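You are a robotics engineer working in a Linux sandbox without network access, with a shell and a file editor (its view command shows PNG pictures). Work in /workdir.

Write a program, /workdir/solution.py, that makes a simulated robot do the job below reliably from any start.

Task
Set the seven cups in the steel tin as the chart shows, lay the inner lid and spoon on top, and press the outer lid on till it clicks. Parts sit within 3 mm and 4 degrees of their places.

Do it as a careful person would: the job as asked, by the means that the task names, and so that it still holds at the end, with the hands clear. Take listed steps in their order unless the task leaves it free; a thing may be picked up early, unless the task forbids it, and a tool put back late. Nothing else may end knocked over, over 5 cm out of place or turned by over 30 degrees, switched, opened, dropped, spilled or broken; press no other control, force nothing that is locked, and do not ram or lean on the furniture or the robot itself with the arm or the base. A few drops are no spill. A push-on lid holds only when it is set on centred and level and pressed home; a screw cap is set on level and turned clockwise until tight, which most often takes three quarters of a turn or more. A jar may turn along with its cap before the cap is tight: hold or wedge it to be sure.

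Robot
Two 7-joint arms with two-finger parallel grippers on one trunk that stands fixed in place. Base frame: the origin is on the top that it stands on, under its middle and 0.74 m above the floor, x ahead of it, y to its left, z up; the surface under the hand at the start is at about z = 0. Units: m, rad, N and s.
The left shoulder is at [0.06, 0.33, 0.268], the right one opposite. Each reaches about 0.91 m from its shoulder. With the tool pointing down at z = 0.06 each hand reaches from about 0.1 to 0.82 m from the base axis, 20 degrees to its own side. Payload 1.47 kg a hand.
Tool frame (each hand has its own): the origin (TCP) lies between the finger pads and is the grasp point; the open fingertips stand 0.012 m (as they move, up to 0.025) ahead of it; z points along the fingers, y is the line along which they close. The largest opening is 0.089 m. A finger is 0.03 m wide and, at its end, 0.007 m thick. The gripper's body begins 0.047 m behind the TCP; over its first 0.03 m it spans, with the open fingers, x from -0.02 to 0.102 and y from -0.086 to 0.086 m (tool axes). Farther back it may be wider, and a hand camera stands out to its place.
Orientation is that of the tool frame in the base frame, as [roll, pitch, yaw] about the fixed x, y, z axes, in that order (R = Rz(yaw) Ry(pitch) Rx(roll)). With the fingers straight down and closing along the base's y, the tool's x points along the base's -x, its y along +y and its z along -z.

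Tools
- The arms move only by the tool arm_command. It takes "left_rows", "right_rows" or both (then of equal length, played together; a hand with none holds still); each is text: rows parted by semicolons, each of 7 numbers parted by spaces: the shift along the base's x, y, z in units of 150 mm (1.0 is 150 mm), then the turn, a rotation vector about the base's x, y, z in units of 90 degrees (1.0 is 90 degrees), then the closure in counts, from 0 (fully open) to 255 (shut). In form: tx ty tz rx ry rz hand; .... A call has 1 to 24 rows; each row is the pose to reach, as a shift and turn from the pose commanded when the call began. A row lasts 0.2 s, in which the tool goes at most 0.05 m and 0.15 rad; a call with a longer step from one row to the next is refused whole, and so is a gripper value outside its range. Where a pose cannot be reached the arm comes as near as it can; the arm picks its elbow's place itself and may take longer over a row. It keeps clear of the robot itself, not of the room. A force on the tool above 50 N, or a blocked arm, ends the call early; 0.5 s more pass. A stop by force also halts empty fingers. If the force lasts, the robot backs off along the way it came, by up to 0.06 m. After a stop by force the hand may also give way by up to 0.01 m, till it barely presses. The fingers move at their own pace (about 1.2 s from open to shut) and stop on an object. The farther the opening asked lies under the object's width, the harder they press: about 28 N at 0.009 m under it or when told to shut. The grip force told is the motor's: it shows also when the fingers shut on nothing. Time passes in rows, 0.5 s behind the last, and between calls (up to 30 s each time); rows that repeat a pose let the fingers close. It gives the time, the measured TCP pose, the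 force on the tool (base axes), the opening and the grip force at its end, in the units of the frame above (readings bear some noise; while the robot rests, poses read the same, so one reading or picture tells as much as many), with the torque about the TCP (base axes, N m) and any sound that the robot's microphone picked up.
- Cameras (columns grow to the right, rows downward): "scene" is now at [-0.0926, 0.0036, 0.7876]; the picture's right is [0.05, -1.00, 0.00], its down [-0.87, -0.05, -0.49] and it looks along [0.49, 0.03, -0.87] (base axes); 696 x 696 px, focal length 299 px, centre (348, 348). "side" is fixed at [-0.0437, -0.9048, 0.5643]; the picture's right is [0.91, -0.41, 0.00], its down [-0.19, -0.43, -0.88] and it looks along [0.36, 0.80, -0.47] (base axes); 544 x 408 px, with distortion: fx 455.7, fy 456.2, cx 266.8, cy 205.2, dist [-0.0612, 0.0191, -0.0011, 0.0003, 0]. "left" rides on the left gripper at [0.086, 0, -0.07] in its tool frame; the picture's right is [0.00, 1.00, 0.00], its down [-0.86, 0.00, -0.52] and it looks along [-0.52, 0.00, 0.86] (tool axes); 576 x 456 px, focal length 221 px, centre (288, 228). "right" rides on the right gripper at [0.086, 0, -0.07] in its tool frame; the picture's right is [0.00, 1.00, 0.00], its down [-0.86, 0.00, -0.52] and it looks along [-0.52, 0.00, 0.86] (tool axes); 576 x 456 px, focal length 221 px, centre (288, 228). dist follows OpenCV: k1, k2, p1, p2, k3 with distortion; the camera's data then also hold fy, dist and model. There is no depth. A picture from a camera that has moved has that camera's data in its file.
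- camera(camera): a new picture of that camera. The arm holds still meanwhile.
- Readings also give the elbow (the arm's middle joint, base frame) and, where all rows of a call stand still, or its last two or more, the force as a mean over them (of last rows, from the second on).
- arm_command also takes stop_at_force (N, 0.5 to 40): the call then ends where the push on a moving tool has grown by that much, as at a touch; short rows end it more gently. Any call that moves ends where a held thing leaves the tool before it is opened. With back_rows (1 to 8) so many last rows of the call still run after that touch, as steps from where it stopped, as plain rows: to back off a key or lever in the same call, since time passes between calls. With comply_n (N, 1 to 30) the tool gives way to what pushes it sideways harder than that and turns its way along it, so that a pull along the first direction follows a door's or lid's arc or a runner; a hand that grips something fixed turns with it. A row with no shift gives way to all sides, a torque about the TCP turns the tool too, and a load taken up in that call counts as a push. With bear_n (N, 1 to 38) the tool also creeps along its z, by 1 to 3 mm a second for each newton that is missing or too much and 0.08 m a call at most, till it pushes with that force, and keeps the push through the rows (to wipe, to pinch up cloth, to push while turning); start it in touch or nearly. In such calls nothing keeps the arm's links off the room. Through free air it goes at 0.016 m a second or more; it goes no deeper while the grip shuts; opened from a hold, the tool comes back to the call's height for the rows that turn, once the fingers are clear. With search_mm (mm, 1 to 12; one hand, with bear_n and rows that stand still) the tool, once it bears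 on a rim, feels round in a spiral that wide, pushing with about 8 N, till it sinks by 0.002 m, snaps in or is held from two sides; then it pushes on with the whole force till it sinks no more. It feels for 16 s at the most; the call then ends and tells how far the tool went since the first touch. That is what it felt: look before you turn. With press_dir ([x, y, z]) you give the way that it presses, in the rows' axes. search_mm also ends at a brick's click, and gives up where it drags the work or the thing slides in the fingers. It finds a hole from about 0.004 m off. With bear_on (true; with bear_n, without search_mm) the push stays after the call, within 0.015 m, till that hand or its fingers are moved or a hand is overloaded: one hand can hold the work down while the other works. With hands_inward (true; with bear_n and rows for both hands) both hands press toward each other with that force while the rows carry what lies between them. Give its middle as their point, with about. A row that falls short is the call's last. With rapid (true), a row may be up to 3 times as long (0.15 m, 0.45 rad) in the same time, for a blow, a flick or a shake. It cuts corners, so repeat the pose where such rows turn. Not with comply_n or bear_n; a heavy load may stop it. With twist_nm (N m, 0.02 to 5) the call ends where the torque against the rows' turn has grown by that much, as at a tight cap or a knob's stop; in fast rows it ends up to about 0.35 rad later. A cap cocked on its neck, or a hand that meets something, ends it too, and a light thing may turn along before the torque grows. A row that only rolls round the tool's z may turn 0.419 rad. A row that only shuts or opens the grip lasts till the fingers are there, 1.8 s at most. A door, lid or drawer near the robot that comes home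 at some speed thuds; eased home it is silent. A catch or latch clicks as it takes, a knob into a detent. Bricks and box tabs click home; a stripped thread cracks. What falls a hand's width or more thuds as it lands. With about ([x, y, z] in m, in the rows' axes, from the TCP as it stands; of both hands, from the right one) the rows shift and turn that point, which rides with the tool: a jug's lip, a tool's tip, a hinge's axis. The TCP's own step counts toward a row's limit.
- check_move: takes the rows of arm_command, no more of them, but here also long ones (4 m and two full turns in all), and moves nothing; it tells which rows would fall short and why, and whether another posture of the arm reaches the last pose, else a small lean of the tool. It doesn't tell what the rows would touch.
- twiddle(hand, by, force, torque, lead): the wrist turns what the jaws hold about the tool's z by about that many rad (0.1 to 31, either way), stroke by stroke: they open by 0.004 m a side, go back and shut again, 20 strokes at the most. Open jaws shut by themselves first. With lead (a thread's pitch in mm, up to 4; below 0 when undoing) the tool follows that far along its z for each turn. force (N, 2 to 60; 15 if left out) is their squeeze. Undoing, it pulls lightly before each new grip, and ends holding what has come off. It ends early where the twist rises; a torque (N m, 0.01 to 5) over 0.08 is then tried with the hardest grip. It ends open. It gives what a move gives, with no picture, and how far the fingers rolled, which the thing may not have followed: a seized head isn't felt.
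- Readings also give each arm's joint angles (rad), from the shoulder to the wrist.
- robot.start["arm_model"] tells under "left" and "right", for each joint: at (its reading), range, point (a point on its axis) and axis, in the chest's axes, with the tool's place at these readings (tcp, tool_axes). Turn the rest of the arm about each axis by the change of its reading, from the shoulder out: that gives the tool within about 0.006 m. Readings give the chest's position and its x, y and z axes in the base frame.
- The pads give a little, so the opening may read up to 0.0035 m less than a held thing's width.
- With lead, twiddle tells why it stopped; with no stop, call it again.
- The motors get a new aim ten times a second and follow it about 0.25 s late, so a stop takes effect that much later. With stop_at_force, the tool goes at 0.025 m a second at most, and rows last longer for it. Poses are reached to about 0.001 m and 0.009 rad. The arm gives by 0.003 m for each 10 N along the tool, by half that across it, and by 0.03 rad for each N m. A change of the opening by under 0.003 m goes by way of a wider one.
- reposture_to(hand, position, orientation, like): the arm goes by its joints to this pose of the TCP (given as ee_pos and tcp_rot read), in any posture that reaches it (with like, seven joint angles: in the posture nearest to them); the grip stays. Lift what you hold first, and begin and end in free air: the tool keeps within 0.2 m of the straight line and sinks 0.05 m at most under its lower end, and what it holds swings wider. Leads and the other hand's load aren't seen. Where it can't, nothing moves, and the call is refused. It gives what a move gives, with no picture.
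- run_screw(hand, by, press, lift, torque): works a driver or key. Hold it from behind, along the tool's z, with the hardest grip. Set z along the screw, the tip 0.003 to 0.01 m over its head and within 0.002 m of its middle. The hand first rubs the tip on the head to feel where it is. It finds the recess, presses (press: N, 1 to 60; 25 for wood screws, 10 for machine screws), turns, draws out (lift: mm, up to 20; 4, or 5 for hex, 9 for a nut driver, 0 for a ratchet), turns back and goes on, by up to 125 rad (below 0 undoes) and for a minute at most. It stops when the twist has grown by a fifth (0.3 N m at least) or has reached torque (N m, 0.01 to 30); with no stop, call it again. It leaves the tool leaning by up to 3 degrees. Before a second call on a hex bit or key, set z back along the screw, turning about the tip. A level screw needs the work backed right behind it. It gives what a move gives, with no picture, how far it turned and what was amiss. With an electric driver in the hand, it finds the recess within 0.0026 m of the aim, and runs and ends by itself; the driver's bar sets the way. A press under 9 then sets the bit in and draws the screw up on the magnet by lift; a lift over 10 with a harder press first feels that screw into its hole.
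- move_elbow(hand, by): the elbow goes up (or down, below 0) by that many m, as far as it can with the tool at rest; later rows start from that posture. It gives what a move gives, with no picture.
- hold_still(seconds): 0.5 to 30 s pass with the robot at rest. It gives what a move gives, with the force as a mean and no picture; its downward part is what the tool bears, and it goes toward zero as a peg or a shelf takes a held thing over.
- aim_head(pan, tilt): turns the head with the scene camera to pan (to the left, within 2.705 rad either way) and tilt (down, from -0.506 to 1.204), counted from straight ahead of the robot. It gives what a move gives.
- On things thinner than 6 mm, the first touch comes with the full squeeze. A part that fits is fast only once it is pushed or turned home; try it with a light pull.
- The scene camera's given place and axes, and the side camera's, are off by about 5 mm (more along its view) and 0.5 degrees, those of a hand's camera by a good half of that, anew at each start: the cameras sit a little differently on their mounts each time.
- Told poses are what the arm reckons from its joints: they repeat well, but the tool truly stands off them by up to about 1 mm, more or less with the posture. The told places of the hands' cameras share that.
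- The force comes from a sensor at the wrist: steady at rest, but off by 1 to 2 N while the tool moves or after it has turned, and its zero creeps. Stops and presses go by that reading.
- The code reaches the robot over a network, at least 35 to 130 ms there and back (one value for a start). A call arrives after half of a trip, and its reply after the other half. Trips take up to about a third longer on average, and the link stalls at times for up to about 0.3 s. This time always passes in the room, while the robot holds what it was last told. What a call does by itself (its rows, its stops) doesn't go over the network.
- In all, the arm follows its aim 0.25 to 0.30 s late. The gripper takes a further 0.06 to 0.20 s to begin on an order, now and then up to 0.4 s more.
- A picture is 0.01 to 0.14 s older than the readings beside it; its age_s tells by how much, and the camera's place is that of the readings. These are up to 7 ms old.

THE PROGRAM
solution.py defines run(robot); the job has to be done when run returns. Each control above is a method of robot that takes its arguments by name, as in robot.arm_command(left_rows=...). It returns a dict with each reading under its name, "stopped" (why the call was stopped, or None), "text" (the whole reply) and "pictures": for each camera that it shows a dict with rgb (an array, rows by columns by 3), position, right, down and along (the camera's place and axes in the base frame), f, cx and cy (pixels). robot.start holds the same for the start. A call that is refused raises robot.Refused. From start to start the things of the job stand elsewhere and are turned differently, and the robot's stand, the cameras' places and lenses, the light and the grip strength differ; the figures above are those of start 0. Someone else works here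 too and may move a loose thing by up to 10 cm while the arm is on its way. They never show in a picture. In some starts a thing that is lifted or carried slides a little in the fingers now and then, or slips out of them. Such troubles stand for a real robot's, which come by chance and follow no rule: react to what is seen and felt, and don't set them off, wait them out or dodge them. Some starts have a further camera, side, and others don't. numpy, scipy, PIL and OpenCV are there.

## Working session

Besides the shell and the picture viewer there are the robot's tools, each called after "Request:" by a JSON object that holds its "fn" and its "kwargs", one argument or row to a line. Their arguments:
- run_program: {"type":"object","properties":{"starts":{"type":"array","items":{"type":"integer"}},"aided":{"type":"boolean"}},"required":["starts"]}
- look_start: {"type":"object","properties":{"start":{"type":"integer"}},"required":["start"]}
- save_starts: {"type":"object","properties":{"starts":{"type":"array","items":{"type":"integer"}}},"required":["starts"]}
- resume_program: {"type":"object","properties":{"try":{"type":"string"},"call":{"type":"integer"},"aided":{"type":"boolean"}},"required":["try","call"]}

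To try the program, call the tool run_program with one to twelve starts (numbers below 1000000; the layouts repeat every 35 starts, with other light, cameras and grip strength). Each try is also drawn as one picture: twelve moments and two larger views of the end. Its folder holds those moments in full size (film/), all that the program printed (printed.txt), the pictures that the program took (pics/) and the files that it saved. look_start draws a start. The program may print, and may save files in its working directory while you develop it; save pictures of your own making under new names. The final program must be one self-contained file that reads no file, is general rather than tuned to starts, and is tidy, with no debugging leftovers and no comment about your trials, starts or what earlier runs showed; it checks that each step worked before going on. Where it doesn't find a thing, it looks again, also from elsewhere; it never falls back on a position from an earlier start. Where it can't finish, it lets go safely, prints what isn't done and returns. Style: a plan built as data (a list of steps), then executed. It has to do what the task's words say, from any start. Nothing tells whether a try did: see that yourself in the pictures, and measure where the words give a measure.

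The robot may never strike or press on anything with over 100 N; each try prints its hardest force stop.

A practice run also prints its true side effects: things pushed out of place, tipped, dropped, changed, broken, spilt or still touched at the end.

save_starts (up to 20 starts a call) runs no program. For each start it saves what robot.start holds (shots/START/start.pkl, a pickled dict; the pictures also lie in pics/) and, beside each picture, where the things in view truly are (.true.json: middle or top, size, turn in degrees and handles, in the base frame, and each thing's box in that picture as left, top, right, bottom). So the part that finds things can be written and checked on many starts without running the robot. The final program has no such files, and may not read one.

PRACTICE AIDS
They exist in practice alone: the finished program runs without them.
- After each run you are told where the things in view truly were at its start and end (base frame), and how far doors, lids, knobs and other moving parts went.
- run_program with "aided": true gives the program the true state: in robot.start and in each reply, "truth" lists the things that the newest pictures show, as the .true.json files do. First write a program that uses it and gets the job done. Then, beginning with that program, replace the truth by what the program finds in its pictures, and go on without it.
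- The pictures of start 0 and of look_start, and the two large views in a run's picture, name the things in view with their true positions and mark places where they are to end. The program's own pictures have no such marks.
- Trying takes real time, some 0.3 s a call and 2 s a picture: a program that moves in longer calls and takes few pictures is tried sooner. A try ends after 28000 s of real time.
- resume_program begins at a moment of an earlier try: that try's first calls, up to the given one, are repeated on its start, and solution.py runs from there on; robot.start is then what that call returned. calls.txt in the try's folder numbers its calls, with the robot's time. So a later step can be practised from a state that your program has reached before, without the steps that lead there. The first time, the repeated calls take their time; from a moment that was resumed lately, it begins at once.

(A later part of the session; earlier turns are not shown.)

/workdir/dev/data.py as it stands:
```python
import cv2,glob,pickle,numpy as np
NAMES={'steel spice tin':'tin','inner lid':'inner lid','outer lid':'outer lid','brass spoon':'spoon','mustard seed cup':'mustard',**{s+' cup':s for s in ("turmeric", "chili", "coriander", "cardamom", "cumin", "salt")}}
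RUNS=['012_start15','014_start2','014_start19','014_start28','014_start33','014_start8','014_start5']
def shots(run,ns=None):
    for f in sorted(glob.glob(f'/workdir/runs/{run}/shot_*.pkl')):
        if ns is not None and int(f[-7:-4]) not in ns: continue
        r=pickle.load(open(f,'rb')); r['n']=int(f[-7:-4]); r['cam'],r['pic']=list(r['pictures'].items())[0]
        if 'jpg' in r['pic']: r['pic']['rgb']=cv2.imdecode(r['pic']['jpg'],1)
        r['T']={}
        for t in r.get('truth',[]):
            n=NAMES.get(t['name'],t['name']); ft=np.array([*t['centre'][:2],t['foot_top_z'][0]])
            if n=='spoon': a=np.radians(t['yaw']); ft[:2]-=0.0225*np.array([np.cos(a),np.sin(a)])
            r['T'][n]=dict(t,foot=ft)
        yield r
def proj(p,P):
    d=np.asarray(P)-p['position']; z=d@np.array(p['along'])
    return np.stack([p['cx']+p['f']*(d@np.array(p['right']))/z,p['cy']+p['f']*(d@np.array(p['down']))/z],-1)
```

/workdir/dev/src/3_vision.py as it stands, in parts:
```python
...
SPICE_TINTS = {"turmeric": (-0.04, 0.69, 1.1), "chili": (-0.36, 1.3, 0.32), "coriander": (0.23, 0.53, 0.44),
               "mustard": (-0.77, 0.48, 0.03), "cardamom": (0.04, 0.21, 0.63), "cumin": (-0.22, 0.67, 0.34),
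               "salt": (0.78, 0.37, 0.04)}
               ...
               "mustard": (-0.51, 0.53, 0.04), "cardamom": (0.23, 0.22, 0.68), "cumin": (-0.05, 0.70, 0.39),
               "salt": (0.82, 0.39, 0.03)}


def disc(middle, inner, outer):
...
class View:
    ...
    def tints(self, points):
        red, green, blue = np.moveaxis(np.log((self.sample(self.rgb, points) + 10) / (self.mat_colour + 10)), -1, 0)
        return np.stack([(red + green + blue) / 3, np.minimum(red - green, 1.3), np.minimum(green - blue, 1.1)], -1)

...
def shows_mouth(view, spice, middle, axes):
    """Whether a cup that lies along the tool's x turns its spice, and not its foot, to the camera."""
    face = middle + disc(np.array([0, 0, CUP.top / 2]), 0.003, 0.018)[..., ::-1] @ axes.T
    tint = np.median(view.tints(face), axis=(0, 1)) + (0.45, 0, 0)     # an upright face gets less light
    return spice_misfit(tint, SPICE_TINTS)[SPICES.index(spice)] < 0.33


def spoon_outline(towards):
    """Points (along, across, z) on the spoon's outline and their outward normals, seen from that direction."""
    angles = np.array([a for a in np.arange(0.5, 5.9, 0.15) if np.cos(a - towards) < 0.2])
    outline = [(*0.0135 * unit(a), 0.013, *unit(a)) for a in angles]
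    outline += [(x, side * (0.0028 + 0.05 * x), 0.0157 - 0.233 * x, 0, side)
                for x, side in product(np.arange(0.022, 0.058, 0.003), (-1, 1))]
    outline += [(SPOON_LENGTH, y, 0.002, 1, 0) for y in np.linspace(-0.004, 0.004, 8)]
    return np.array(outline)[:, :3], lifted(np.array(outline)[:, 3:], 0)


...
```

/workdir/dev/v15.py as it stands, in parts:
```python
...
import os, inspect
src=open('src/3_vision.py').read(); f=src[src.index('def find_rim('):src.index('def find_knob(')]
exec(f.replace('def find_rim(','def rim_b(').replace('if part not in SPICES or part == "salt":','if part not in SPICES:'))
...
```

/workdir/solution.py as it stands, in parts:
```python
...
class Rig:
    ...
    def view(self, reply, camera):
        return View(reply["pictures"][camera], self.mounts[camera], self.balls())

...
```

```bash
cd /workdir/dev; cat src/6_job.py
```

```text
# ---------------------------------------------------------------- the job

ALL_YAWS = np.radians(np.arange(0, 360, 7.5))
LEANS = (0, 0.15, -0.15, 0.3, -0.3, 0.45, -0.45, 0.6, -0.6, 0.75)
SPOON_TURNS = np.array([0, 0.25, -0.25, 0.5, -0.5])
SLACK = 0.018           # how much wider than a part the fingers come down round it
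TIGHT_SLACK = 0.007     # the same inside the tin
RIM_OPENING = 0.035     # at which the corners of the fingertips rest on a cup's rim
TIPPING = 0.75          # a cup that is tipped this far from lying falls on its foot
ROUNDS = 12             # of looking and carrying, at most, for each step


def opening_for(part, foot):
    return SHAPES[part].width + (TIGHT_SLACK if foot[2] > 0 else SLACK)


def short_of(wanted, lengths):
    return np.clip(wanted - lengths, 0, None)


class Job(Scout):
    """Carries the parts to their places."""

    def __init__(self, robot):
        super().__init__(robot)
        self.troubles = Counter()   # (hand, part, lean) -> extra cost, for having gone wrong
        self.laid = []              # the steps whose parts are in the tin

    # -- choosing hand and grip

    def place_of(self, step):
        axes = unit(np.array([self.up, self.up + np.pi / 2]))
        return lifted(self.table.feet["tin"][:2] + step.offset @ axes, step.height)

    def holds(self, hand, part, foot, hold, yaws, lean, extra=0.0):
        """(cost, pose) of the ways to hold the part at that place, the best first."""
        poses = grip_poses(part, foot, hold, yaws, lean)
        approach = np.stack([at_height(poses, z) for z in np.linspace(poses[0, 2], HOVER_Z, 6)])
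        opening = opening_for(part, foot)
        gap = self.table.clearance(hand, approach, opening, [part, *self.packed]).min(0)
        points, radii = hand_at(poses, opening)
        other_arm = (np.linalg.norm(points[..., :2] - BASES[OTHER[hand]], axis=-1) - radii).min(-1)
        reach, _, _, roll, _ = to_polar(hand, poses).T
        usable = in_reach(hand, approach).all(0) & (gap > 0.002) & (np.abs(roll) < 2.65)
        cost = (extra + self.troubles[hand, part, lean] + abs(lean) + reach + 0.02 * roll**4
                + 40 * short_of(0.17, other_arm) + 100 * short_of(0.237, wrist_place(hand, poses)[0])
                + 60 * short_of(0.02, gap) + 400 * short_of(0.008, gap))
        return [(cost[k], poses[k]) for k in np.argsort(cost) if usable[k]]

    def final_moves(self, step):
        """Moves that end in the part's place; picks is empty where it has to be fetched first."""
        part, foot, place = step.part, self.table.feet[step.part], self.place_of(step)
        if part == "spoon":     # its handle stays on the camera's side of the fingers
            yaws = [([self.table.spoon_yaw + turn], [self.up - np.pi / 2 + turn], 2 * abs(turn))
                    for turn in SPOON_TURNS]
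        elif any(step.offset):  # the fingers close along the ring
            along_ring = self.up + np.arctan2(*step.offset[::-1]) + np.array([0, np.pi])
            yaws = [(along_ring if foot[2] > 0 else ALL_YAWS, along_ring, 0)]
        else:
            yaws = [(ALL_YAWS, ALL_YAWS, 0)]
        for hand, lean, (pick_yaws, put_yaws, extra) in product(BASES, LEANS[:3], yaws):
            puts = self.holds(hand, part, place, step.hold, put_yaws, lean,
                              extra + 15 * abs(lean) + 0.3 * (hand != self.hand))
            if puts:
                yield Move(hand, step.hold, self.holds(hand, part, foot, step.hold, pick_yaws, lean), puts)

    def relay_moves(self, part, finals):
        """Moves to free spots from which a final move can go on, with a leaning hand if need be."""
        hold, foot = SHAPES[part].hold, self.table.feet[part]
        free = self.table.free_spots(part, foot)
        yaws = [(ALL_YAWS, ALL_YAWS[::3])]
        if part == "spoon":
            yaws = [(self.table.spoon_yaw + flip + SPOON_TURNS, self.up - np.pi / 2 + flip + SPOON_TURNS)
                    for flip in (0, np.pi)]
        for hand, lean, (pick_yaws, put_yaws) in product(BASES, LEANS, yaws):
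            picks = self.holds(hand, part, foot, hold, pick_yaws, lean)
            for last in BASES if picks else ():
                near = (spot for spot in free
                        if max(np.linalg.norm(spot[:2] - BASES[arm]) for arm in (hand, last)) < 0.62)
                for spot in islice(near, 0, 9, 4):
                    puts = self.holds(hand, part, spot, hold, put_yaws, lean)
                    yield from (Move(hand, hold, picks, puts, spot, Move(last, final.hold, [], final.puts))
                                for final in finals if puts and final.hand == last)

    def moves(self, step):
        """All moves for a step, the safest first."""
        finals = list(self.final_moves(step))
        direct = sorted((move for move in finals if move.picks), key=lambda move: move.cost)
        yield from (move for move in direct if move.cost < 2.2)
        yield from sorted([*direct, *self.relay_moves(step.part, finals)], key=lambda move: move.cost)

    def reachable(self, hand, ways):
        """Whether the arm can come to one of these poses; ways is cut down till that is its first."""
        self.work_with(hand)
        while ways and self.route(hand, at_height(ways[0][1], HOVER_Z), ways[0][1]) is None:
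            ways[:] = [way for way in ways if abs(wrap(way[1][3] - ways[0][1][3])) > 0.35]
        return bool(ways)

    def choose(self, step):
        for move in self.moves(step):
            needs = [(move.then.hand, move.then.puts)] if move.then else []
            needs += [(move.hand, move.puts), (move.hand, move.picks)]
            if all(ways for _, ways in needs) and all(self.reachable(*need) for need in needs):
                ends = [at_height(ways[0][1], CARRY_Z + move.hold) for ways in (move.picks, move.puts)]
                carries = self.table.clear_paths(move.hand, *ends, SHAPES[step.part].width, Load(step.part, move.hold))
                if next(carries, None) is not None:
                    return move
        raise Setback(f"no hand can take the {step.part} to its place")

    # -- handling

    def grip_at(self, part, hold, planned, turn):
        """The planned grip, moved to where the part is now known to stand."""
        foot = self.table.feet[part]
        yaw = self.table.spoon_yaw - turn if part == "spoon" else planned[3]
        ways = self.holds(self.hand, part, foot, hold, [yaw], planned[4])
        if not ways or np.linalg.norm((ways[0][1] - planned)[:2]) > 0.03 or abs(wrap(yaw - planned[3])) > 0.35:
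            raise Setback(f"the {part} needs another grip where it stands")
        return ways[0][1]

    def pick(self, part, move):
        hand, rig, shape = self.hand, self.rig, SHAPES[part]
        hold, (_, planned) = move.hold, move.picks[0]
        rig.opening[hand] = opening_for(part, self.table.feet[part])
        turn = self.table.spoon_yaw - planned[3]
        self.travel(hand, at_height(planned, HOVER_Z), then=planned)
        view = rig.look(hand)
        self.note(view)
        self.measure(view, part)
        grip = self.grip_at(part, hold, planned, turn)
        above = min(self.table.feet[part][2] + shape.top + 0.04, HOVER_Z - 0.02)
        rig.move(hand, at_height(grip, above + 0.02), 0.02)
        rig.move(hand, at_height(grip, above), 0.01)
        self.measure(rig.look(hand), part)
        self.take(part, self.grip_at(part, hold, grip, turn))
        position, axes = rig.frame(hand)
        self.load = Load(part, hold, (self.table.feet[part] - position) @ axes * (1, 0, 1), turn, rig.pose(hand)[4])
        if move.spot is None:
            self.held(rig.look(hand), self.table.feet[part][2])
        self.lift()

    def take(self, part, grip):
        if self.rig.feel(self.hand, grip):
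            raise Blocked(f"the fingers met something beside the {part}")
        self.rig.set_opening(self.hand, 0)
        if abs(self.rig.width(self.hand) - SHAPES[part].width) > 0.004:
            raise Setback(f"the fingers did not close on the {part}")

    def lift(self):
        self.rig.move(self.hand, self.rig.pose(self.hand) + [0, 0, 0.01, 0, 0], 0.005)
        self.rise(CARRY_Z + self.load.hold)
        self.check_grip()

    def check_grip(self):
        if self.rig.width(self.hand) < SHAPES[self.load.part].width - 0.008:
            raise Setback(f"the {self.load.part} has slipped out")

    def held(self, view, height=None):
        """Foot and yaw of the load, which may have slid; height is that of its foot if it stands."""
        self.check_grip()
        load, shape = self.load, SHAPES[self.load.part]
        upright = np.r_[self.rig.pose(self.hand)[:4], load.lean]
        position, axes, hand_yaw = upright[:3], tool_axes(upright), upright[3]
        guess, yaw = position + axes @ load.grasp, hand_yaw + load.turn
        if height is None:      # the load tips with the hand
            view = view.turned(axes @ self.rig.frame(self.hand)[1].T, position)
        else:
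            guess[2] = height
        if load.part == "spoon":
            foot, yaw, share = fit_spoon(view, guess, yaw, height_known=True)
            if height is None and np.linalg.norm(foot - guess) > 0.0012:
                foot, yaw, share = fit_spoon(view, guess, yaw, height_known=False)
        elif height is None:
            foot, share = fit_held(view, load.part, guess)
        else:
            rim = find_rim(view, load.part, guess + (0, 0, shape.rim), shape.edge, 0.011, 0.001)
            foot, share = rim.middle - (0, 0, shape.rim), rim.share
        if share < 0.5:
            raise Setback(f"the {load.part} sits askew in the fingers")
        load.grasp, load.turn = (foot - position) @ axes, yaw - hand_yaw
        return foot, yaw

    def release(self, foot):
        part, pose = self.load.part, self.rig.pose(self.hand)
        if part not in self.packed:
            self.rig.move(self.hand, pose + [0, 0, 0.001, 0, 0])
        self.rig.set_opening(self.hand, SHAPES[part].width + TIGHT_SLACK)
        self.table.put(part, foot, 0.02, pose[3] + self.load.turn)
        self.load = None
        self.rise(HOVER_Z)

    def set_down(self, pose, spot):
        """Stand the load on the table."""
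        hand, rig = self.hand, self.rig
        self.travel(hand, at_height(pose, CARRY_Z + self.load.hold))
        self.check_grip()
        rig.feel(hand, pose - [0, 0, 0.015, 0, 0])
        self.check_grip()
        if rig.pose(hand)[2] > pose[2] + 0.03:
            self.table.shunned.append((spot[:2], 0.15))
            raise Setback(f"something is in the way under the {self.load.part}")
        self.release(spot)
        self.note(rig.look(hand))

    def aim(self, step):
        """The pose at the present height that has the load right over its place, and the load's height."""
        view = self.rig.look(self.hand)
        foot, yaw = self.held(view)
        if "lid" not in step.part:
            self.measure(view, "tin")
        pose = self.rig.pose(self.hand)
        pose[:2] += (self.place_of(step) - foot)[:2]
        if step.part == "spoon":
            pose[3] += wrap(self.up - np.pi / 2 - yaw)
        pose[4] = self.load.lean
        return pose, foot[2]

    def lower(self, step, pose):
        """Bring the load to its place and down till it touches; give how far above its place that is."""
        hand, rig = self.hand, self.rig
        self.travel(hand, at_height(pose, CARRY_Z + step.hold))
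        off_the_rim = replace(step, offset=0.95 * np.array(step.offset))
        for _ in range(4):
            pose, height = self.aim(off_the_rim)
            miss = np.linalg.norm(pose[:2] - rig.pose(hand)[:2])
            rig.move(hand, pose)
            if miss < 0.003:
                break
        entry = SHAPES["tin"].top + 0.004 if "lid" in step.part else 0.048
        for _ in range(3):
            if rig.feel(hand, at_height(pose, pose[2] - height + entry)):
                break
            pose, height = self.aim(step)
            rig.move(hand, pose - [0, 0, 0.002, 0, 0])
            touched = rig.feel(hand, at_height(pose, pose[2] - height + step.height - 0.008))
            self.check_grip()
            gap = rig.pose(hand)[2] - (pose[2] - height) - step.height
            if touched and -0.005 < gap < step.gap:
                return gap
            self.rise(pose[2] - height + entry + 0.005)
        raise Setback(f"the {step.part} did not go down into its place")

    def clicks_under(self, *forces):
        """Bear down on the load with one force after the other; tell whether it clicked."""
        for force in forces:
            self.rig.stay(self.hand, rows=8, bear_n=force)
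            if any(sound in str(self.rig.state.get("heard")) for sound in ("snap", "click")):
                return True
            self.check_grip()
        return False

    def press_home(self, gap):
        """Press the outer lid, now this far above its place, till it clicks."""
        hand, rig = self.hand, self.rig
        home = rig.pose(hand)[2] - gap
        above = at_height(rig.pose(hand), home + 0.012)
        clicked = self.clicks_under(6, 14)
        for _ in range(5):
            if clicked or rig.pose(hand)[2] < home + 0.003:
                break
            # The lid rides on the rim. The torque tells on which side, and it is shifted that way.
            about_x, about_y, _ = rig.state[f"{hand}_wrist_torque"]
            above[:2] += 0.0015 * unit(np.arctan2(about_x, -about_y))
            self.rise(above[2])
            rig.move(hand, above)
            rig.feel(hand, at_height(above, home - 0.008))
            clicked = self.clicks_under(6, 14)
        if not (clicked or self.clicks_under(22, 30, 36)):
            raise Setback("the outer lid did not click")

    def carry(self, step):
        """Lower the part into its place and, still holding it, give its height above that place.

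        Where no single grip will do, stand it on a spot on the way instead, and give None.
        """
        move = self.choose(step)
        (_, pick), (_, put) = move.picks[0], move.puts[0]
        if move.spot is None and "lid" in step.part:    # the lid will hide the tin
            self.travel(self.hand, at_height(put, HOVER_Z))
            self.measure(self.rig.look(self.hand), "tin")
        try:
            self.pick(step.part, move)
            if move.spot is not None:
                return self.set_down(put, move.spot)
            if "tin" not in self.table.feet:
                raise Setback("the tin has gone")
            return self.lower(step, put)
        except Setback as setback:
            self.troubles[move.hand, step.part, pick[4]] += 1 if isinstance(setback, Blocked) else 0.3
            raise

    def slide(self, step, miss):
        """Shift a cup that stands this far off its place, by bearing lightly on its rim."""
        moves = sorted(self.final_moves(step), key=lambda move: move.puts[0][0])
        move = next((move for move in moves if self.reachable(move.hand, move.puts)), None)
        if move is None:
            raise Setback(f"no hand can reach the {step.part}")
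        hand, rig, pose = move.hand, self.rig, move.puts[0][1]
        rig.opening[hand] = RIM_OPENING
        self.travel(hand, at_height(pose, HOVER_Z), then=pose)
        self.measure(rig.look(hand), "tin")
        pose = grip_poses(step.part, self.place_of(step) + miss, CUP.top + 0.024, [pose[3]], pose[4])[0]
        rig.move(hand, at_height(pose, HOVER_Z - 0.03))
        rig.move(hand, pose + [0, 0, 0.01, 0, 0], 0.01)
        if not rig.feel(hand, pose - [0, 0, 0.008, 0, 0]) or abs(rig.pose(hand)[2] - pose[2]) > 0.005:
            raise Setback(f"the fingertips did not come to rest on the {step.part}")
        rig.stay(hand, rows=3, bear_n=5)
        rig.command(hand, line(rig.pose(hand), rig.pose(hand) - np.r_[miss, 0, 0], 0.0007), bear_n=5)
        self.rise(HOVER_Z)

    def misfit(self, step):
        """How far the part, as last measured, is from its place; 1 is the most that will do."""
        miss, turn = self.table.feet[step.part] - self.place_of(step), 0
        if step.part == "spoon":    # its middle counts, not its bowl
            turn = wrap(self.table.spoon_yaw - self.up + np.pi / 2)
            miss += lifted(0.0225 * turn * unit(self.up), 0)
        return max(np.linalg.norm(miss) / 0.003, abs(turn) / 0.04)

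    def views_into_tin(self):
        """Views from above the tin, from one side after another. The tin is measured in each."""
        for hand, roll in product((self.hand, OTHER[self.hand]), (0, 1.5)):
            self.work_with(hand)
            self.rig.opening[hand] = WIDE_OPEN
            reach, bearing, *_ = to_polar(hand, np.r_[self.table.feet["tin"], 0, 0])
            if self.visit(hand, (max(reach, 0.24), bearing, HOVER_Z, roll, 0)):
                view = self.rig.look(hand)
                self.measure(view, "tin")
                yield view

    # -- the actions of the plan: each takes one go at its step and tells whether the step is done

    def lay(self, step, leeway):
        hemmed_in = step.hold == BRIM_HOLD      # it cannot be gripped again, and is left to tidy
        if self.misfit(step) < (3 if hemmed_in else leeway):
            self.packed.add(step.part)
            self.laid.append(step)
            return True
        if self.carry(step) is not None:
            self.release(self.place_of(step))
            view = self.rig.look(self.hand)
            self.measure(view, "tin")
            self.measure(view, step.part)
        return False

    def tidy(self, _, leeway):
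        """Measure all the cups once more, for a later one may have pushed them, and slide the worst back."""
        misses = {}
        for view in self.views_into_tin():
            for cup in self.laid:
                with suppress(Setback):
                    self.measure(view, cup.part)
                    misses[cup.part] = self.misfit(cup), self.table.feet[cup.part] - self.place_of(cup), cup
                self.table.put(cup.part, self.place_of(cup), 0.003)
            if len(misses) == len(self.laid):
                break
        if not misses:
            raise Setback("no cup shows in the tin")
        misfit, miss, cup = max(misses.values(), key=lambda found: found[0])
        if misfit >= leeway:
            self.slide(cup, miss)
        return misfit < leeway

    def close(self, step, _):
        gap = self.carry(step)
        if gap is None:
            return False
        self.press_home(gap)
        self.packed.add(step.part)
        self.release(self.place_of(step))
        self.measure(self.rig.look(self.hand), step.part)
        return True

    # -- setbacks

    def set_aside(self, lean):
        """Stand the load on a free spot nearby, or else where it came from."""
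        hand, part = self.hand, self.load.part
        for spot in [*self.table.free_spots(part, self.rig.pose(hand))[:24:3], self.table.feet[part]]:
            ways = self.holds(hand, part, spot, self.load.hold, ALL_YAWS, lean)
            if self.reachable(hand, ways):
                return self.set_down(ways[0][1], spot)
        raise Setback(f"nowhere to stand the {part}")

    def stand_up(self, part, foot, axis):
        """Lift a cup that lies on its side, and let it go tipped so far that it falls on its foot."""
        grips = ((hand, self.holds(hand, part, foot, CUP.hold, [axis, axis + np.pi], 0))
                 for hand in (self.hand, OTHER[self.hand]))
        grip = next((ways[0][1] for hand, ways in grips if ways and self.reachable(hand, ways)), None)
        if grip is None:
            raise Setback(f"no hand can take the {part} where it lies")
        hand, rig = self.hand, self.rig
        rig.opening[hand] = opening_for(part, foot)
        self.travel(hand, at_height(grip, HOVER_Z), then=grip)
        rig.move(hand, at_height(grip, 0.1))
        self.take(part, grip)
        self.table.put(part, foot, 0.02)
        self.load = Load(part, CUP.hold)
        self.lift()
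        position, axes = rig.frame(hand)
        middle = position + (CUP.hold - CUP.radius) * axes[:, 2]
        self.set_aside(-TIPPING if shows_mouth(rig.look(hand), part, middle, axes) else TIPPING)

    def let_go(self):
        """Get the hand up and empty; what it holds is stood on the table."""
        hand, rig, load = self.hand, self.rig, self.load
        if load and rig.width(hand) > SHAPES[load.part].width - 0.008 and rig.opening[hand] == 0:
            self.rise(CARRY_Z + load.hold)
            self.look_about()
            return self.set_aside(rig.pose(hand)[4])
        if load:
            del self.table.feet[load.part]
            self.load = None
        if rig.opening[hand] == 0:
            rig.set_opening(hand, min(rig.width(hand) + TIGHT_SLACK, WIDE_OPEN))
        self.rise(HOVER_Z)

    def located(self, step):
        return step.part in self.table.feet and "tin" in self.table.feet

    def look_round_tin(self, step):
        """Look whether the part has come to lie in the tin, or has toppled off its rim."""
        self.table.feet.pop(step.part, None)
        views = []
        for view in self.views_into_tin():
            views.append(view)
            for sighting in find_in_tin(view, step.part, self.table.feet["tin"], step.height):
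                self.table.put(step.part, sighting.foot, 0.01, sighting.yaw)
                with suppress(Setback):
                    return self.measure(view, step.part)
        if step.part in SPICES and (toppled := self.find_toppled(step.part, views)):
            self.stand_up(step.part, *toppled)

    def recover(self, step):
        """Empty the hand and look for the part and the tin; tell whether both are found."""
        feet = self.table.feet
        self.let_go()
        self.look_about()
        if self.search(lambda: "tin" in feet) and (step.part not in feet or feet[step.part][2] > 0):
            self.look_round_tin(step)
        return "tin" in feet and self.search(lambda: self.located(step))

    def perform(self, step):
        """Do one step, trying again after setbacks; tell whether it is done."""
        upset = False
        for leeway in np.linspace(0.72, 1, ROUNDS):
            try:
                if (upset or not self.located(step)) and not self.recover(step):
                    return False
                upset = False
                self.table.feet.update((laid.part, self.place_of(laid)) for laid in self.laid)
                if getattr(self, step.action)(step, leeway):
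                    return True
            except Setback as setback:
                print(f"{step.action} {step.part}: {setback}")
                if step.part in self.packed:    # the lid has clicked all the same
                    return True
                upset = True
        return False


def make_plan(chart):
    """The steps in the leaflet's order. chart lists the middle cup, then the ring anticlockwise from the top."""
    ring = [(spice, tuple(RING * unit(k * np.pi / 3))) for k, spice in enumerate(chart[1:])]
    return [
        Step("lay", chart[0], (0, 0), 0.004, CUP.hold),
        *(Step("lay", spice, offset, 0.004, CUP.hold) for spice, offset in ring[0::2]),
        *(Step("lay", spice, offset, 0.004, BRIM_HOLD, gap=0.013) for spice, offset in ring[1::2]),
        Step("tidy", "tin"),
        Step("lay", "inner lid", (0, 0), 0.040, SHAPES["inner lid"].hold),
        Step("lay", "spoon", (-0.049, 0.0225), 0.043, SHAPES["spoon"].hold),
        Step("close", "outer lid", (0, 0), 0.053, SHAPES["outer lid"].hold, gap=0.012),
    ]


def run(robot):
    job = Job(robot)
    try:
        job.survey()
    except Setback as setback:
        print(f"Nothing is packed: {setback}")
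        return
    plan = make_plan(job.chart)
    while plan and job.perform(plan[0]):
        plan.pop(0)
    with suppress(Setback):
        job.let_go()
        job.park(job.hand)
    if plan:
        print("Not done:", ", ".join(f"{step.action} {step.part}" for step in plan))
```

```bash
cd /workdir/dev; cat debug.py x6.py; cat brief.py fin_eval.py; ls; ls ../
```

```text
# ======== development only ========
import pickle, time, inspect, builtins, traceback
np.set_printoptions(precision=1, suppress=True, linewidth=170)
NAMES={'steel spice tin':'tin','inner lid':'inner lid','outer lid':'outer lid','brass spoon':'spoon','mustard seed cup':'mustard',**{s+' cup':s for s in SPICES}}
_n=[0]; _J=[None]; _last={}
def print(*a):
    with open('log.txt','a') as f: builtins.print(f"{_J[0].rig.state['time_s']:.0f} #{_n[0]-1}",*a,file=f)
def _foot(t):
    f=np.array([*t['centre'][:2],t['foot_top_z'][0]])
    if t['name']=='brass spoon': f[:2]-=0.0225*unit(np.radians(t['yaw']))
    return f
_init=Job.__init__
def _i(self,robot): _init(self,robot); _J[0]=self
Job.__init__=_i
_view=Rig.view
def _v(self,reply,camera):
    v=_view(self,reply,camera); J=_J[0]
    r=dict(pictures={camera:dict(reply['pictures'][camera])},truth=reply.get('truth',[]),state={k:x for k,x in self.state.items() if k not in('pictures','text','truth')},
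           load=J.load and (J.load.part,J.load.hold),where=inspect.stack()[2].function,packed=list(J.packed),up=J.up,mount=self.mounts[camera],feet=dict(J.table.feet))
    r['pictures'][camera]['jpg']=cv2.imencode('.jpg',r['pictures'][camera].pop('rgb'),[1,97,cv2.IMWRITE_JPEG_SAMPLING_FACTOR,cv2.IMWRITE_JPEG_SAMPLING_FACTOR_444])[1]
    pickle.dump(r,open(f"shot_{_n[0]:03d}.pkl",'wb')); _n[0]+=1
    v.T={NAMES[t['name']]:t for t in r['truth'] if t['name'] in NAMES}
    for p,t in v.T.items():
        f=_foot(t)
        if not(J.load and J.load.part==p) and p in _last and (np.linalg.norm(f-_last[p])>.004 or t['tilt']>2): print('MOVED',p,_last[p]*1000,f*1000,t['tilt'])
        _last[p]=f
    if J.load: _last.pop(J.load.part,None)
    return v
Rig.view=_v
_fr=find_rim; _rim=[None]
def find_rim(*a): _rim[0]=_fr(*a); return _rim[0]
_fs=fit_spoon
def fit_spoon(*a,**k): r=_fs(*a,**k); _rim[0]=Rim(None,0,r[2],None); return r
_fk=find_knob
def find_knob(*a): r=_fk(*a); _rim[0]=Rim(None,0,r[1],None); return r
_fm=fit_mount
def fit_mount(views,rims): r=_fm(views,rims); print('mount',r[0]*1000,round(r[2],2),[round(float(x.share),2) for x in rims]); return r
_measure=Scout.measure
def _m(self,view,part):
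    try: _measure(self,view,part)
    finally: print('  measure',part,'share',_rim[0] and round(float(_rim[0].share),2),'err',(self.table.feet[part]-_foot(view.T[part]))*1000 if part in view.T and part in self.table.feet else None)
Scout.measure=_m
_held=Job.held
def _h(self,view,height=None):
    g=self.load.grasp.copy(); r=None; p=self.load.part
    try: r=_held(self,view,height); return r
    finally:
        d=(self.load.grasp-g)*1000
        print('  held',p,'share',round(float(_rim[0].share),2),'change',d,'SLID' if height is None and np.linalg.norm(d)>2 else '','err',((r[0]-_foot(view.T[p]))*1000,view.T[p]['tilt']) if p in view.T and r else None)
Job.held=_h
_choose=Job.choose
def _c(self,step):
    m=_choose(self,step); print('move',step.part,m.hand,'cost',round(m.cost,1),'lean',m.picks[0][1][4],'RELAY' if m.then else ''); return m
Job.choose=_c
_feel=Rig.feel
def _f(self,hand,goal):
    t=_feel(self,hand,goal)
    if t: print('  touch at',round((self.pose(hand)[2]-goal[2])*1000-8,1),str(self.state['stopped'])[:50])
    return t
Rig.feel=_f
_ip=Job.misfit
def _p(self,step):
    m=_ip(self,step); f=self.table.feet[step.part]
    if f[2]>0: print('result' if step.part not in self.packed else 'check',step.part,'OK' if m<.74 else 'OFF',(f-self.place_of(step))[:2]*1000,'true',((_last[step.part]-_last['tin']-self.place_of(step)+self.table.feet['tin'])[:2]*1000) if step.part in _last and 'tin' in _last else None,round(m,2))
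    return m
Job.misfit=_p
_cf=Rig.can_follow
def _can(self,hand,path,then=None):
    ok=_cf(self,hand,path,then)
    if not ok: print('      no',hand,to_polar(hand,path[-1])*100)
    return ok
Rig.can_follow=_can
_sv=Scout.survey
def _s(self):
    try: _sv(self)
    finally: print('survey',self.chart,round(np.degrees(self.up),1),{p:round(float(np.linalg.norm(f-_last[p]))*1000) for p,f in self.table.feet.items() if p in _last},set(SHAPES)-set(self.table.feet))
Scout.survey=_s
_run=run
def run(robot):
    t=time.time()
    try: _run(robot)
    except Exception: print(traceback.format_exc()[-1500:]); builtins.print('EXC')
    print('real',round(time.time()-t))
_call=Rig.call
def _cl(self,control,**a):
    _call(self,control,**a); s=self.state
    if 'bear_n' in a: print('press',a['bear_n'],'search' if 'search_mm' in a else '',s.get('heard'),max(abs(s[h+'_wrist_force'][2]) for h in BASES),str(s['stopped'])[:60])
    elif s['stopped'] and 'stop_at_force' not in a and 'held thing' not in s['stopped']: print('STOP',s['stopped'][:100])
Rig.call=_cl

# ---- harness: drop cups on the rim
_fst=Scout.find_toppled
def _ft(self,part,views):
    r=_fst(self,part,views); t=_truth.get(part)
    print('toppled',part,r and (r[0][:2]*1000,round(np.degrees(r[1]))),'true',t and (t['centre'],t['tilt'])); return r
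Scout.find_toppled=_ft
_truth={}
_v2=Rig.view
def _v3(self,reply,camera):
    v=_v2(self,reply,camera); _truth.update(v.T); return v
Rig.view=_v3
_sm=shows_mouth
def shows_mouth(view,spice,middle,axes):
    face = middle + disc(np.array([0, 0, CUP.top / 2]), 0.003, 0.018)[..., ::-1] @ axes.T
    r=_sm(view,spice,middle,axes); t=np.median(view.tints(face),axis=(0,1)); print('mouth',spice,r,t*100,round(spice_misfit(t+(.45,0,0),SPICE_TINTS)[SPICES.index(spice)],2)); return r
def run(robot):
    try: _drops(robot)
    except Exception: print(traceback.format_exc()[-1500:]); builtins.print('EXC')
def _drops(robot):
    job=Job(robot); job.survey(); rig=job.rig
    rng=np.random.default_rng(int(abs(job.table.feet['tin'][0])*1e6)+7)
    for part in rng.permutation(SPICES)[:6].tolist():
        step=Step('lay',part,(0,0),.004,CUP.hold)
        try:
            tin=job.table.feet['tin']; done=False
            for a in rng.uniform(0,2*np.pi,30):
                spot=tin+lifted((.0925+rng.uniform(.004,.012))*unit(a),0)
                if job.table.distance(tin+lifted(.14*unit(a),.01),['tin',part])<.04: continue
                for hand in (job.hand,OTHER[job.hand]):
                    picks=job.holds(hand,part,job.table.feet[part],CUP.hold,ALL_YAWS,0)
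                    puts=job.holds(hand,part,spot+(0,0,.079),CUP.hold,rng.permutation(ALL_YAWS)[:8],0)
                    if picks and puts and job.reachable(hand,picks) and job.reachable(hand,puts):
                        job.pick(part,Move(hand,CUP.hold,picks,puts,spot)); job.travel(hand,puts[0][1])
                        rig.set_opening(hand,.08); job.load=None; del job.table.feet[part]; done=True; break
                if done: break
            if not done: print('skip',part); continue
        except Setback as s: print('harness',s)
        for k in range(3):
            try:
                job.let_go(); job.look_about(); t=_truth[part]
                print('DROP',part,'tilt',t['tilt'],'from tin',round(np.linalg.norm(t['centre'][:2]-tin[:2])*1000))
                if part not in job.table.feet: job.look_round_tin(step)
                break
            except Setback as s: print('setback',s)
        t=_truth[part]; print('AFTER',part,'tilt',t['tilt'],'known',part in job.table.feet and round(np.linalg.norm(job.table.feet[part][:2]-t['centre'][:2])*1000))
        if t['tilt']>10 or part not in job.table.feet: break
import sys,re,glob,numpy as np
for d in sys.argv[1:]:
  for run in sorted(glob.glob(f'/workdir/runs/{d}*')):
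    print('==',run.split('/')[-1]); res=[]; mins={}; prev=''
    try: L=open(run+'/log.txt').read().split('\n')
    except FileNotFoundError: continue
    for l in L:
        w=l.split()
        if len(w)<3: continue
        k=w[2]
        if k in('measure','held'):
            m=re.search(r'(measure|held) (.*?) share (\S+)',l); key=m[1][0]+':'+('cup' if m[2] not in('tin','spoon','inner lid','outer lid','salt') else m[2][:5])
            e=re.search(r'err \(?(?:array\()?\[(.*?)\]',l); e=np.array(e[1].replace(',',' ').split(),float) if e else None
            if 'SLID' in l or (e is not None and np.linalg.norm(e[:2])>2.6): print(l[:150])
            elif m[3]!='None' and not (e is None and float(m[3])<.4): mins[key]=min(mins.get(key,9),float(m[3]))
        elif k=='result':
            m=re.search(r'result (.*?) (OK|OFF) \[(.*?)\] true (?:\[(.*?)\])?',l); t=np.linalg.norm(np.array((m[4] or m[3]).split(),float))
            res.append(f"{m[1][:4]}{t:.1f}"); 
            if m[2]=='OFF': print(l)
        elif k=='check':
            if 'OFF' in l: print(l)
            res.append('c'+w[-1].lstrip('0'))
        elif k=='move': res.append(('>' if 'RELAY' in l else '')+(w[-5] if 'RELAY' not in l else w[-6])[0].upper())
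        elif k=='press': res.append('p'+w[3]+('s' if 'search' in l else '')+('!' if 'snap' in l else '')+('(STOP)' if 'stopped' in l and 'search' not in l else ''))
        elif k=='touch': res.append('t'+w[4])
        elif k=='mount':
            if float(re.search(r'\] (\S+) ',l)[1])>.33: print(l)
        elif k=='survey': print(w[0],w[1],'survey',re.sub(r"[{}']",'',l[l.index('] ')+2 if '] ' in l else 0:])[:170])
        elif k=='MOVED' and res and any(r.startswith('>') for r in res[-2:]): pass
        elif k=="no":
            if prev!=w[1]: print(l[:60])
            prev=w[1]
        else: print(l[:170])
    print('  ',' '.join(res)); print('  ',mins)
import glob,pickle,os,sys,numpy as np
from data import NAMES
unit=lambda a:np.array([np.cos(a),np.sin(a)])
ring=['chili','salt','cumin','cardamom','mustard','coriander']
pats=sys.argv[1:] or ['026','027','028','030','033','036']
A=[]
for d in pats:
  for run in sorted(glob.glob(f'/workdir/runs/{d}_*')):
    fs=sorted(glob.glob(run+'/shot_*.pkl'))[-30:]; last={}; up=None
    for f in fs:
        r=pickle.load(open(f,'rb')); T={NAMES.get(t['name']):t for t in r.get('truth',[])}; up=r['up']
        if 'tin' not in T: continue
        for n,t in T.items():
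            if n and n!='tin': last[n]=(np.array(t['centre'][:2])-T['tin']['centre'][:2],t['yaw'],t['foot_top_z'][0])
    if 'outer lid' not in last or last['outer lid'][2]<.04: continue
    up=np.radians(round(np.degrees(up)/45)*45)
    want={'turmeric':np.zeros(2),'inner lid':np.zeros(2),'outer lid':np.zeros(2),'spoon':-.0485*unit(up),**{n:.0595*unit(up+k*np.pi/3) for k,n in enumerate(ring)}}
    e={n:np.linalg.norm(last[n][0]-w)*1000 for n,w in want.items()}
    y=(last['spoon'][1]-np.degrees(up)+90+180)%360-180
    A.append([*e.values(),abs(y)])
    if max(e.values())>2.3 or abs(y)>2: print(os.path.basename(run),{n:round(float(x),1) for n,x in e.items() if x>2.3},'spoon yaw',y)
A=np.array(A); print(len(A),list(e)); print(np.round(np.sqrt((A**2).mean(0)),2))
5_job_old.txt
a1.py
a2.py
a3.py
aided.py
aided_solution_backup.py
brief.py
c1.py
c2.py
cal_collect.py
cal_eval.py
col.py
data.py
debug.py
e1.py
e2.py
e3.py
e4.py
e5.py
fin_eval.py
glare_eval.py
glare_neg.py
held_eval.py
held_eval2.py
held_sum.py
judge.py
kin0.py
last.sh
leaf.py
leaf2.py
leaf3.py
leaf4.py
lib.py
lid_eval.py
mc.py
mc0.txt
mc1.txt
mk_x5.py
mont.py
mounts.pkl
p31.py
pics.py
plan_test.py
py
rims.pkl
sa_collect.py
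sa_eval.py
salt_eval.py
shots.py
show.py
show2.py
slip_eval.py
sp_collect.py
sp_eval.py
sp_eval2.py
sp_yaw.py
src
src_028
src_033
src_036
src_039
src_040
st_eval.py
st_eval2.py
st_eval3.py
st_plot.py
stray_eval.py
t.py
t2.py
tab.py
tints.pkl
truth.py
v1.py
v10.py
v11.py
v12.py
v13.py
v14.py
v15.py
v2.py
v3.py
v4.py
v5.py
v6.py
v7.pkl
v7.py
v8.py
v9.py
x3.py
x4.py
x5.py
x6.py
x_lid.py
x_lid2.py
xlib.py
xlib2.py
dev
pics
runs
shots
solution.py
start0
view
```

```bash
cd /workdir; grep -h "mouth\|AFTER\|DROP" runs/04[123]*/log.txt | cut -c1-140
```

```text
202 #29 DROP turmeric tilt 89 from tin 110
263 #34 AFTER turmeric tilt 89 known False
135 #19 DROP cardamom tilt 89 from tin 132
176 #24 AFTER cardamom tilt 89 known False
168 #19 DROP salt tilt 89 from tin 121
168 #19 AFTER salt tilt 89 known 8
201 #29 DROP turmeric tilt 89 from tin 132
265 #35 mouth True [-4.6 31.3 -0.3]
280 #36 AFTER turmeric tilt 180 known False
132 #19 DROP cardamom tilt 180 from tin 180
187 #25 AFTER cardamom tilt 180 known False
136 #19 DROP coriander tilt 89 from tin 141
200 #25 mouth True [-24.4  53.2  47.6]
216 #26 AFTER coriander tilt 0 known 1
243 #30 DROP salt tilt 180 from tin 205
243 #30 AFTER salt tilt 180 known 2
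131 #19 DROP salt tilt 0 from tin 345
131 #19 AFTER salt tilt 0 known 1
158 #23 DROP coriander tilt 89 from tin 121
252 #29 mouth coriander False [-25.4  29.9   1.5] 0.48
267 #30 AFTER coriander tilt 0 known 3
297 #34 DROP cumin tilt 89 from tin 130
366 #41 DROP cumin tilt 89 from tin 130
439 #48 DROP cumin tilt 89 from tin 130
505 #53 AFTER cumin tilt 89 known False
170 #19 DROP chili tilt 89 from tin 135
220 #25 mouth chili True [-86.  130.   41.1] 0.09
237 #26 AFTER chili tilt 0 known 2
265 #30 DROP mustard tilt 89 from tin 134
318 #36 mouth mustard True [-140.9   48.5    7.6] 0.11
334 #37 AFTER mustard tilt 0 known 1
425 #41 DROP salt tilt 89 from tin 114
474 #47 mouth salt True [-11.6  32.5   0.1] 0.23
490 #48 AFTER salt tilt 180 known False
144 #19 DROP cardamom tilt 89 from tin 123
206 #26 DROP cardamom tilt 0 from tin 122
206 #26 AFTER cardamom tilt 0 known 2
248 #30 DROP turmeric tilt 89 from tin 116
307 #36 mouth turmeric True [-25.5  72.  110. ] 0.12
323 #37 AFTER turmeric tilt 0 known 1
338 #41 DROP coriander tilt 0 from tin 189
338 #41 AFTER coriander tilt 0 known 1
380 #45 DROP cumin tilt 89 from tin 136
440 #51 mouth cumin True [-52.3  64.5  34.6] 0.08
456 #52 AFTER cumin tilt 0 known 3
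485 #56 DROP salt tilt 89 from tin 111
545 #62 mouth salt True [-24.6  32.8   0.8] 0.29
563 #63 AFTER salt tilt 180 known 2
148 #21 DROP turmeric tilt 0 from tin 59
151 #22 AFTER turmeric tilt 0 known 1
179 #26 DROP chili tilt 89 from tin 112
235 #32 mouth chili False [-20.4  30.9   1.3] 1.08
249 #33 AFTER chili tilt 0 known 1
274 #37 DROP coriander tilt 46 from tin 122
274 #37 AFTER coriander tilt 46 known 6
```

```bash
cd /workdir/dev; python3 - <<'E'
p='src/3_vision.py'; s=open(p).read()
old=s[s.index("    tint = np.median(view.tints(face), axis=(0, 1)) + (0.45"):s.index("def spoon_outline")]
new='''    mouth = np.subtract(SPICE_TINTS[spice], (0.45, 0, 0))      # an upright face gets less light
    misfits = np.linalg.norm(np.median(view.tints(face), axis=(0, 1)) - [mouth, STEEL_TINT], axis=1)
    return misfits[0] < misfits[1]


'''
s=s.replace(old,new)
s=s.replace('''               "salt": (0.82, 0.39, 0.03)}
''','''               "salt": (0.82, 0.39, 0.03)}
STEEL_TINT = (-0.15, 0.31, 0.01)
''')
open(p,'w').write(s)
E
grep -n "STEEL_TINT" -B3 -A3 src/3_vision.py; cat src/*.py debug.py > ../solution.py; python3 -m py_compile ../solution.py
```

```text
13-CHART_TINTS = {"turmeric": (0.13, 0.70, 1.1), "chili": (-0.18, 1.3, 0.18), "coriander": (0.49, 0.53, 0.42),
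14-               "mustard": (-0.51, 0.53, 0.04), "cardamom": (0.23, 0.22, 0.68), "cumin": (-0.05, 0.70, 0.39),
15-               "salt": (0.82, 0.39, 0.03)}
16:STEEL_TINT = (-0.15, 0.31, 0.01)
17-
18-
19-def disc(middle, inner, outer):
--
400-    """Whether a cup that lies along the tool's x turns its spice, and not its foot, to the camera."""
401-    face = middle + disc(np.array([0, 0, CUP.top / 2]), 0.003, 0.018)[..., ::-1] @ axes.T
402-    mouth = np.subtract(SPICE_TINTS[spice], (0.45, 0, 0))      # an upright face gets less light
403:    misfits = np.linalg.norm(np.median(view.tints(face), axis=(0, 1)) - [mouth, STEEL_TINT], axis=1)
404-    return misfits[0] < misfits[1]
405-
406-
```

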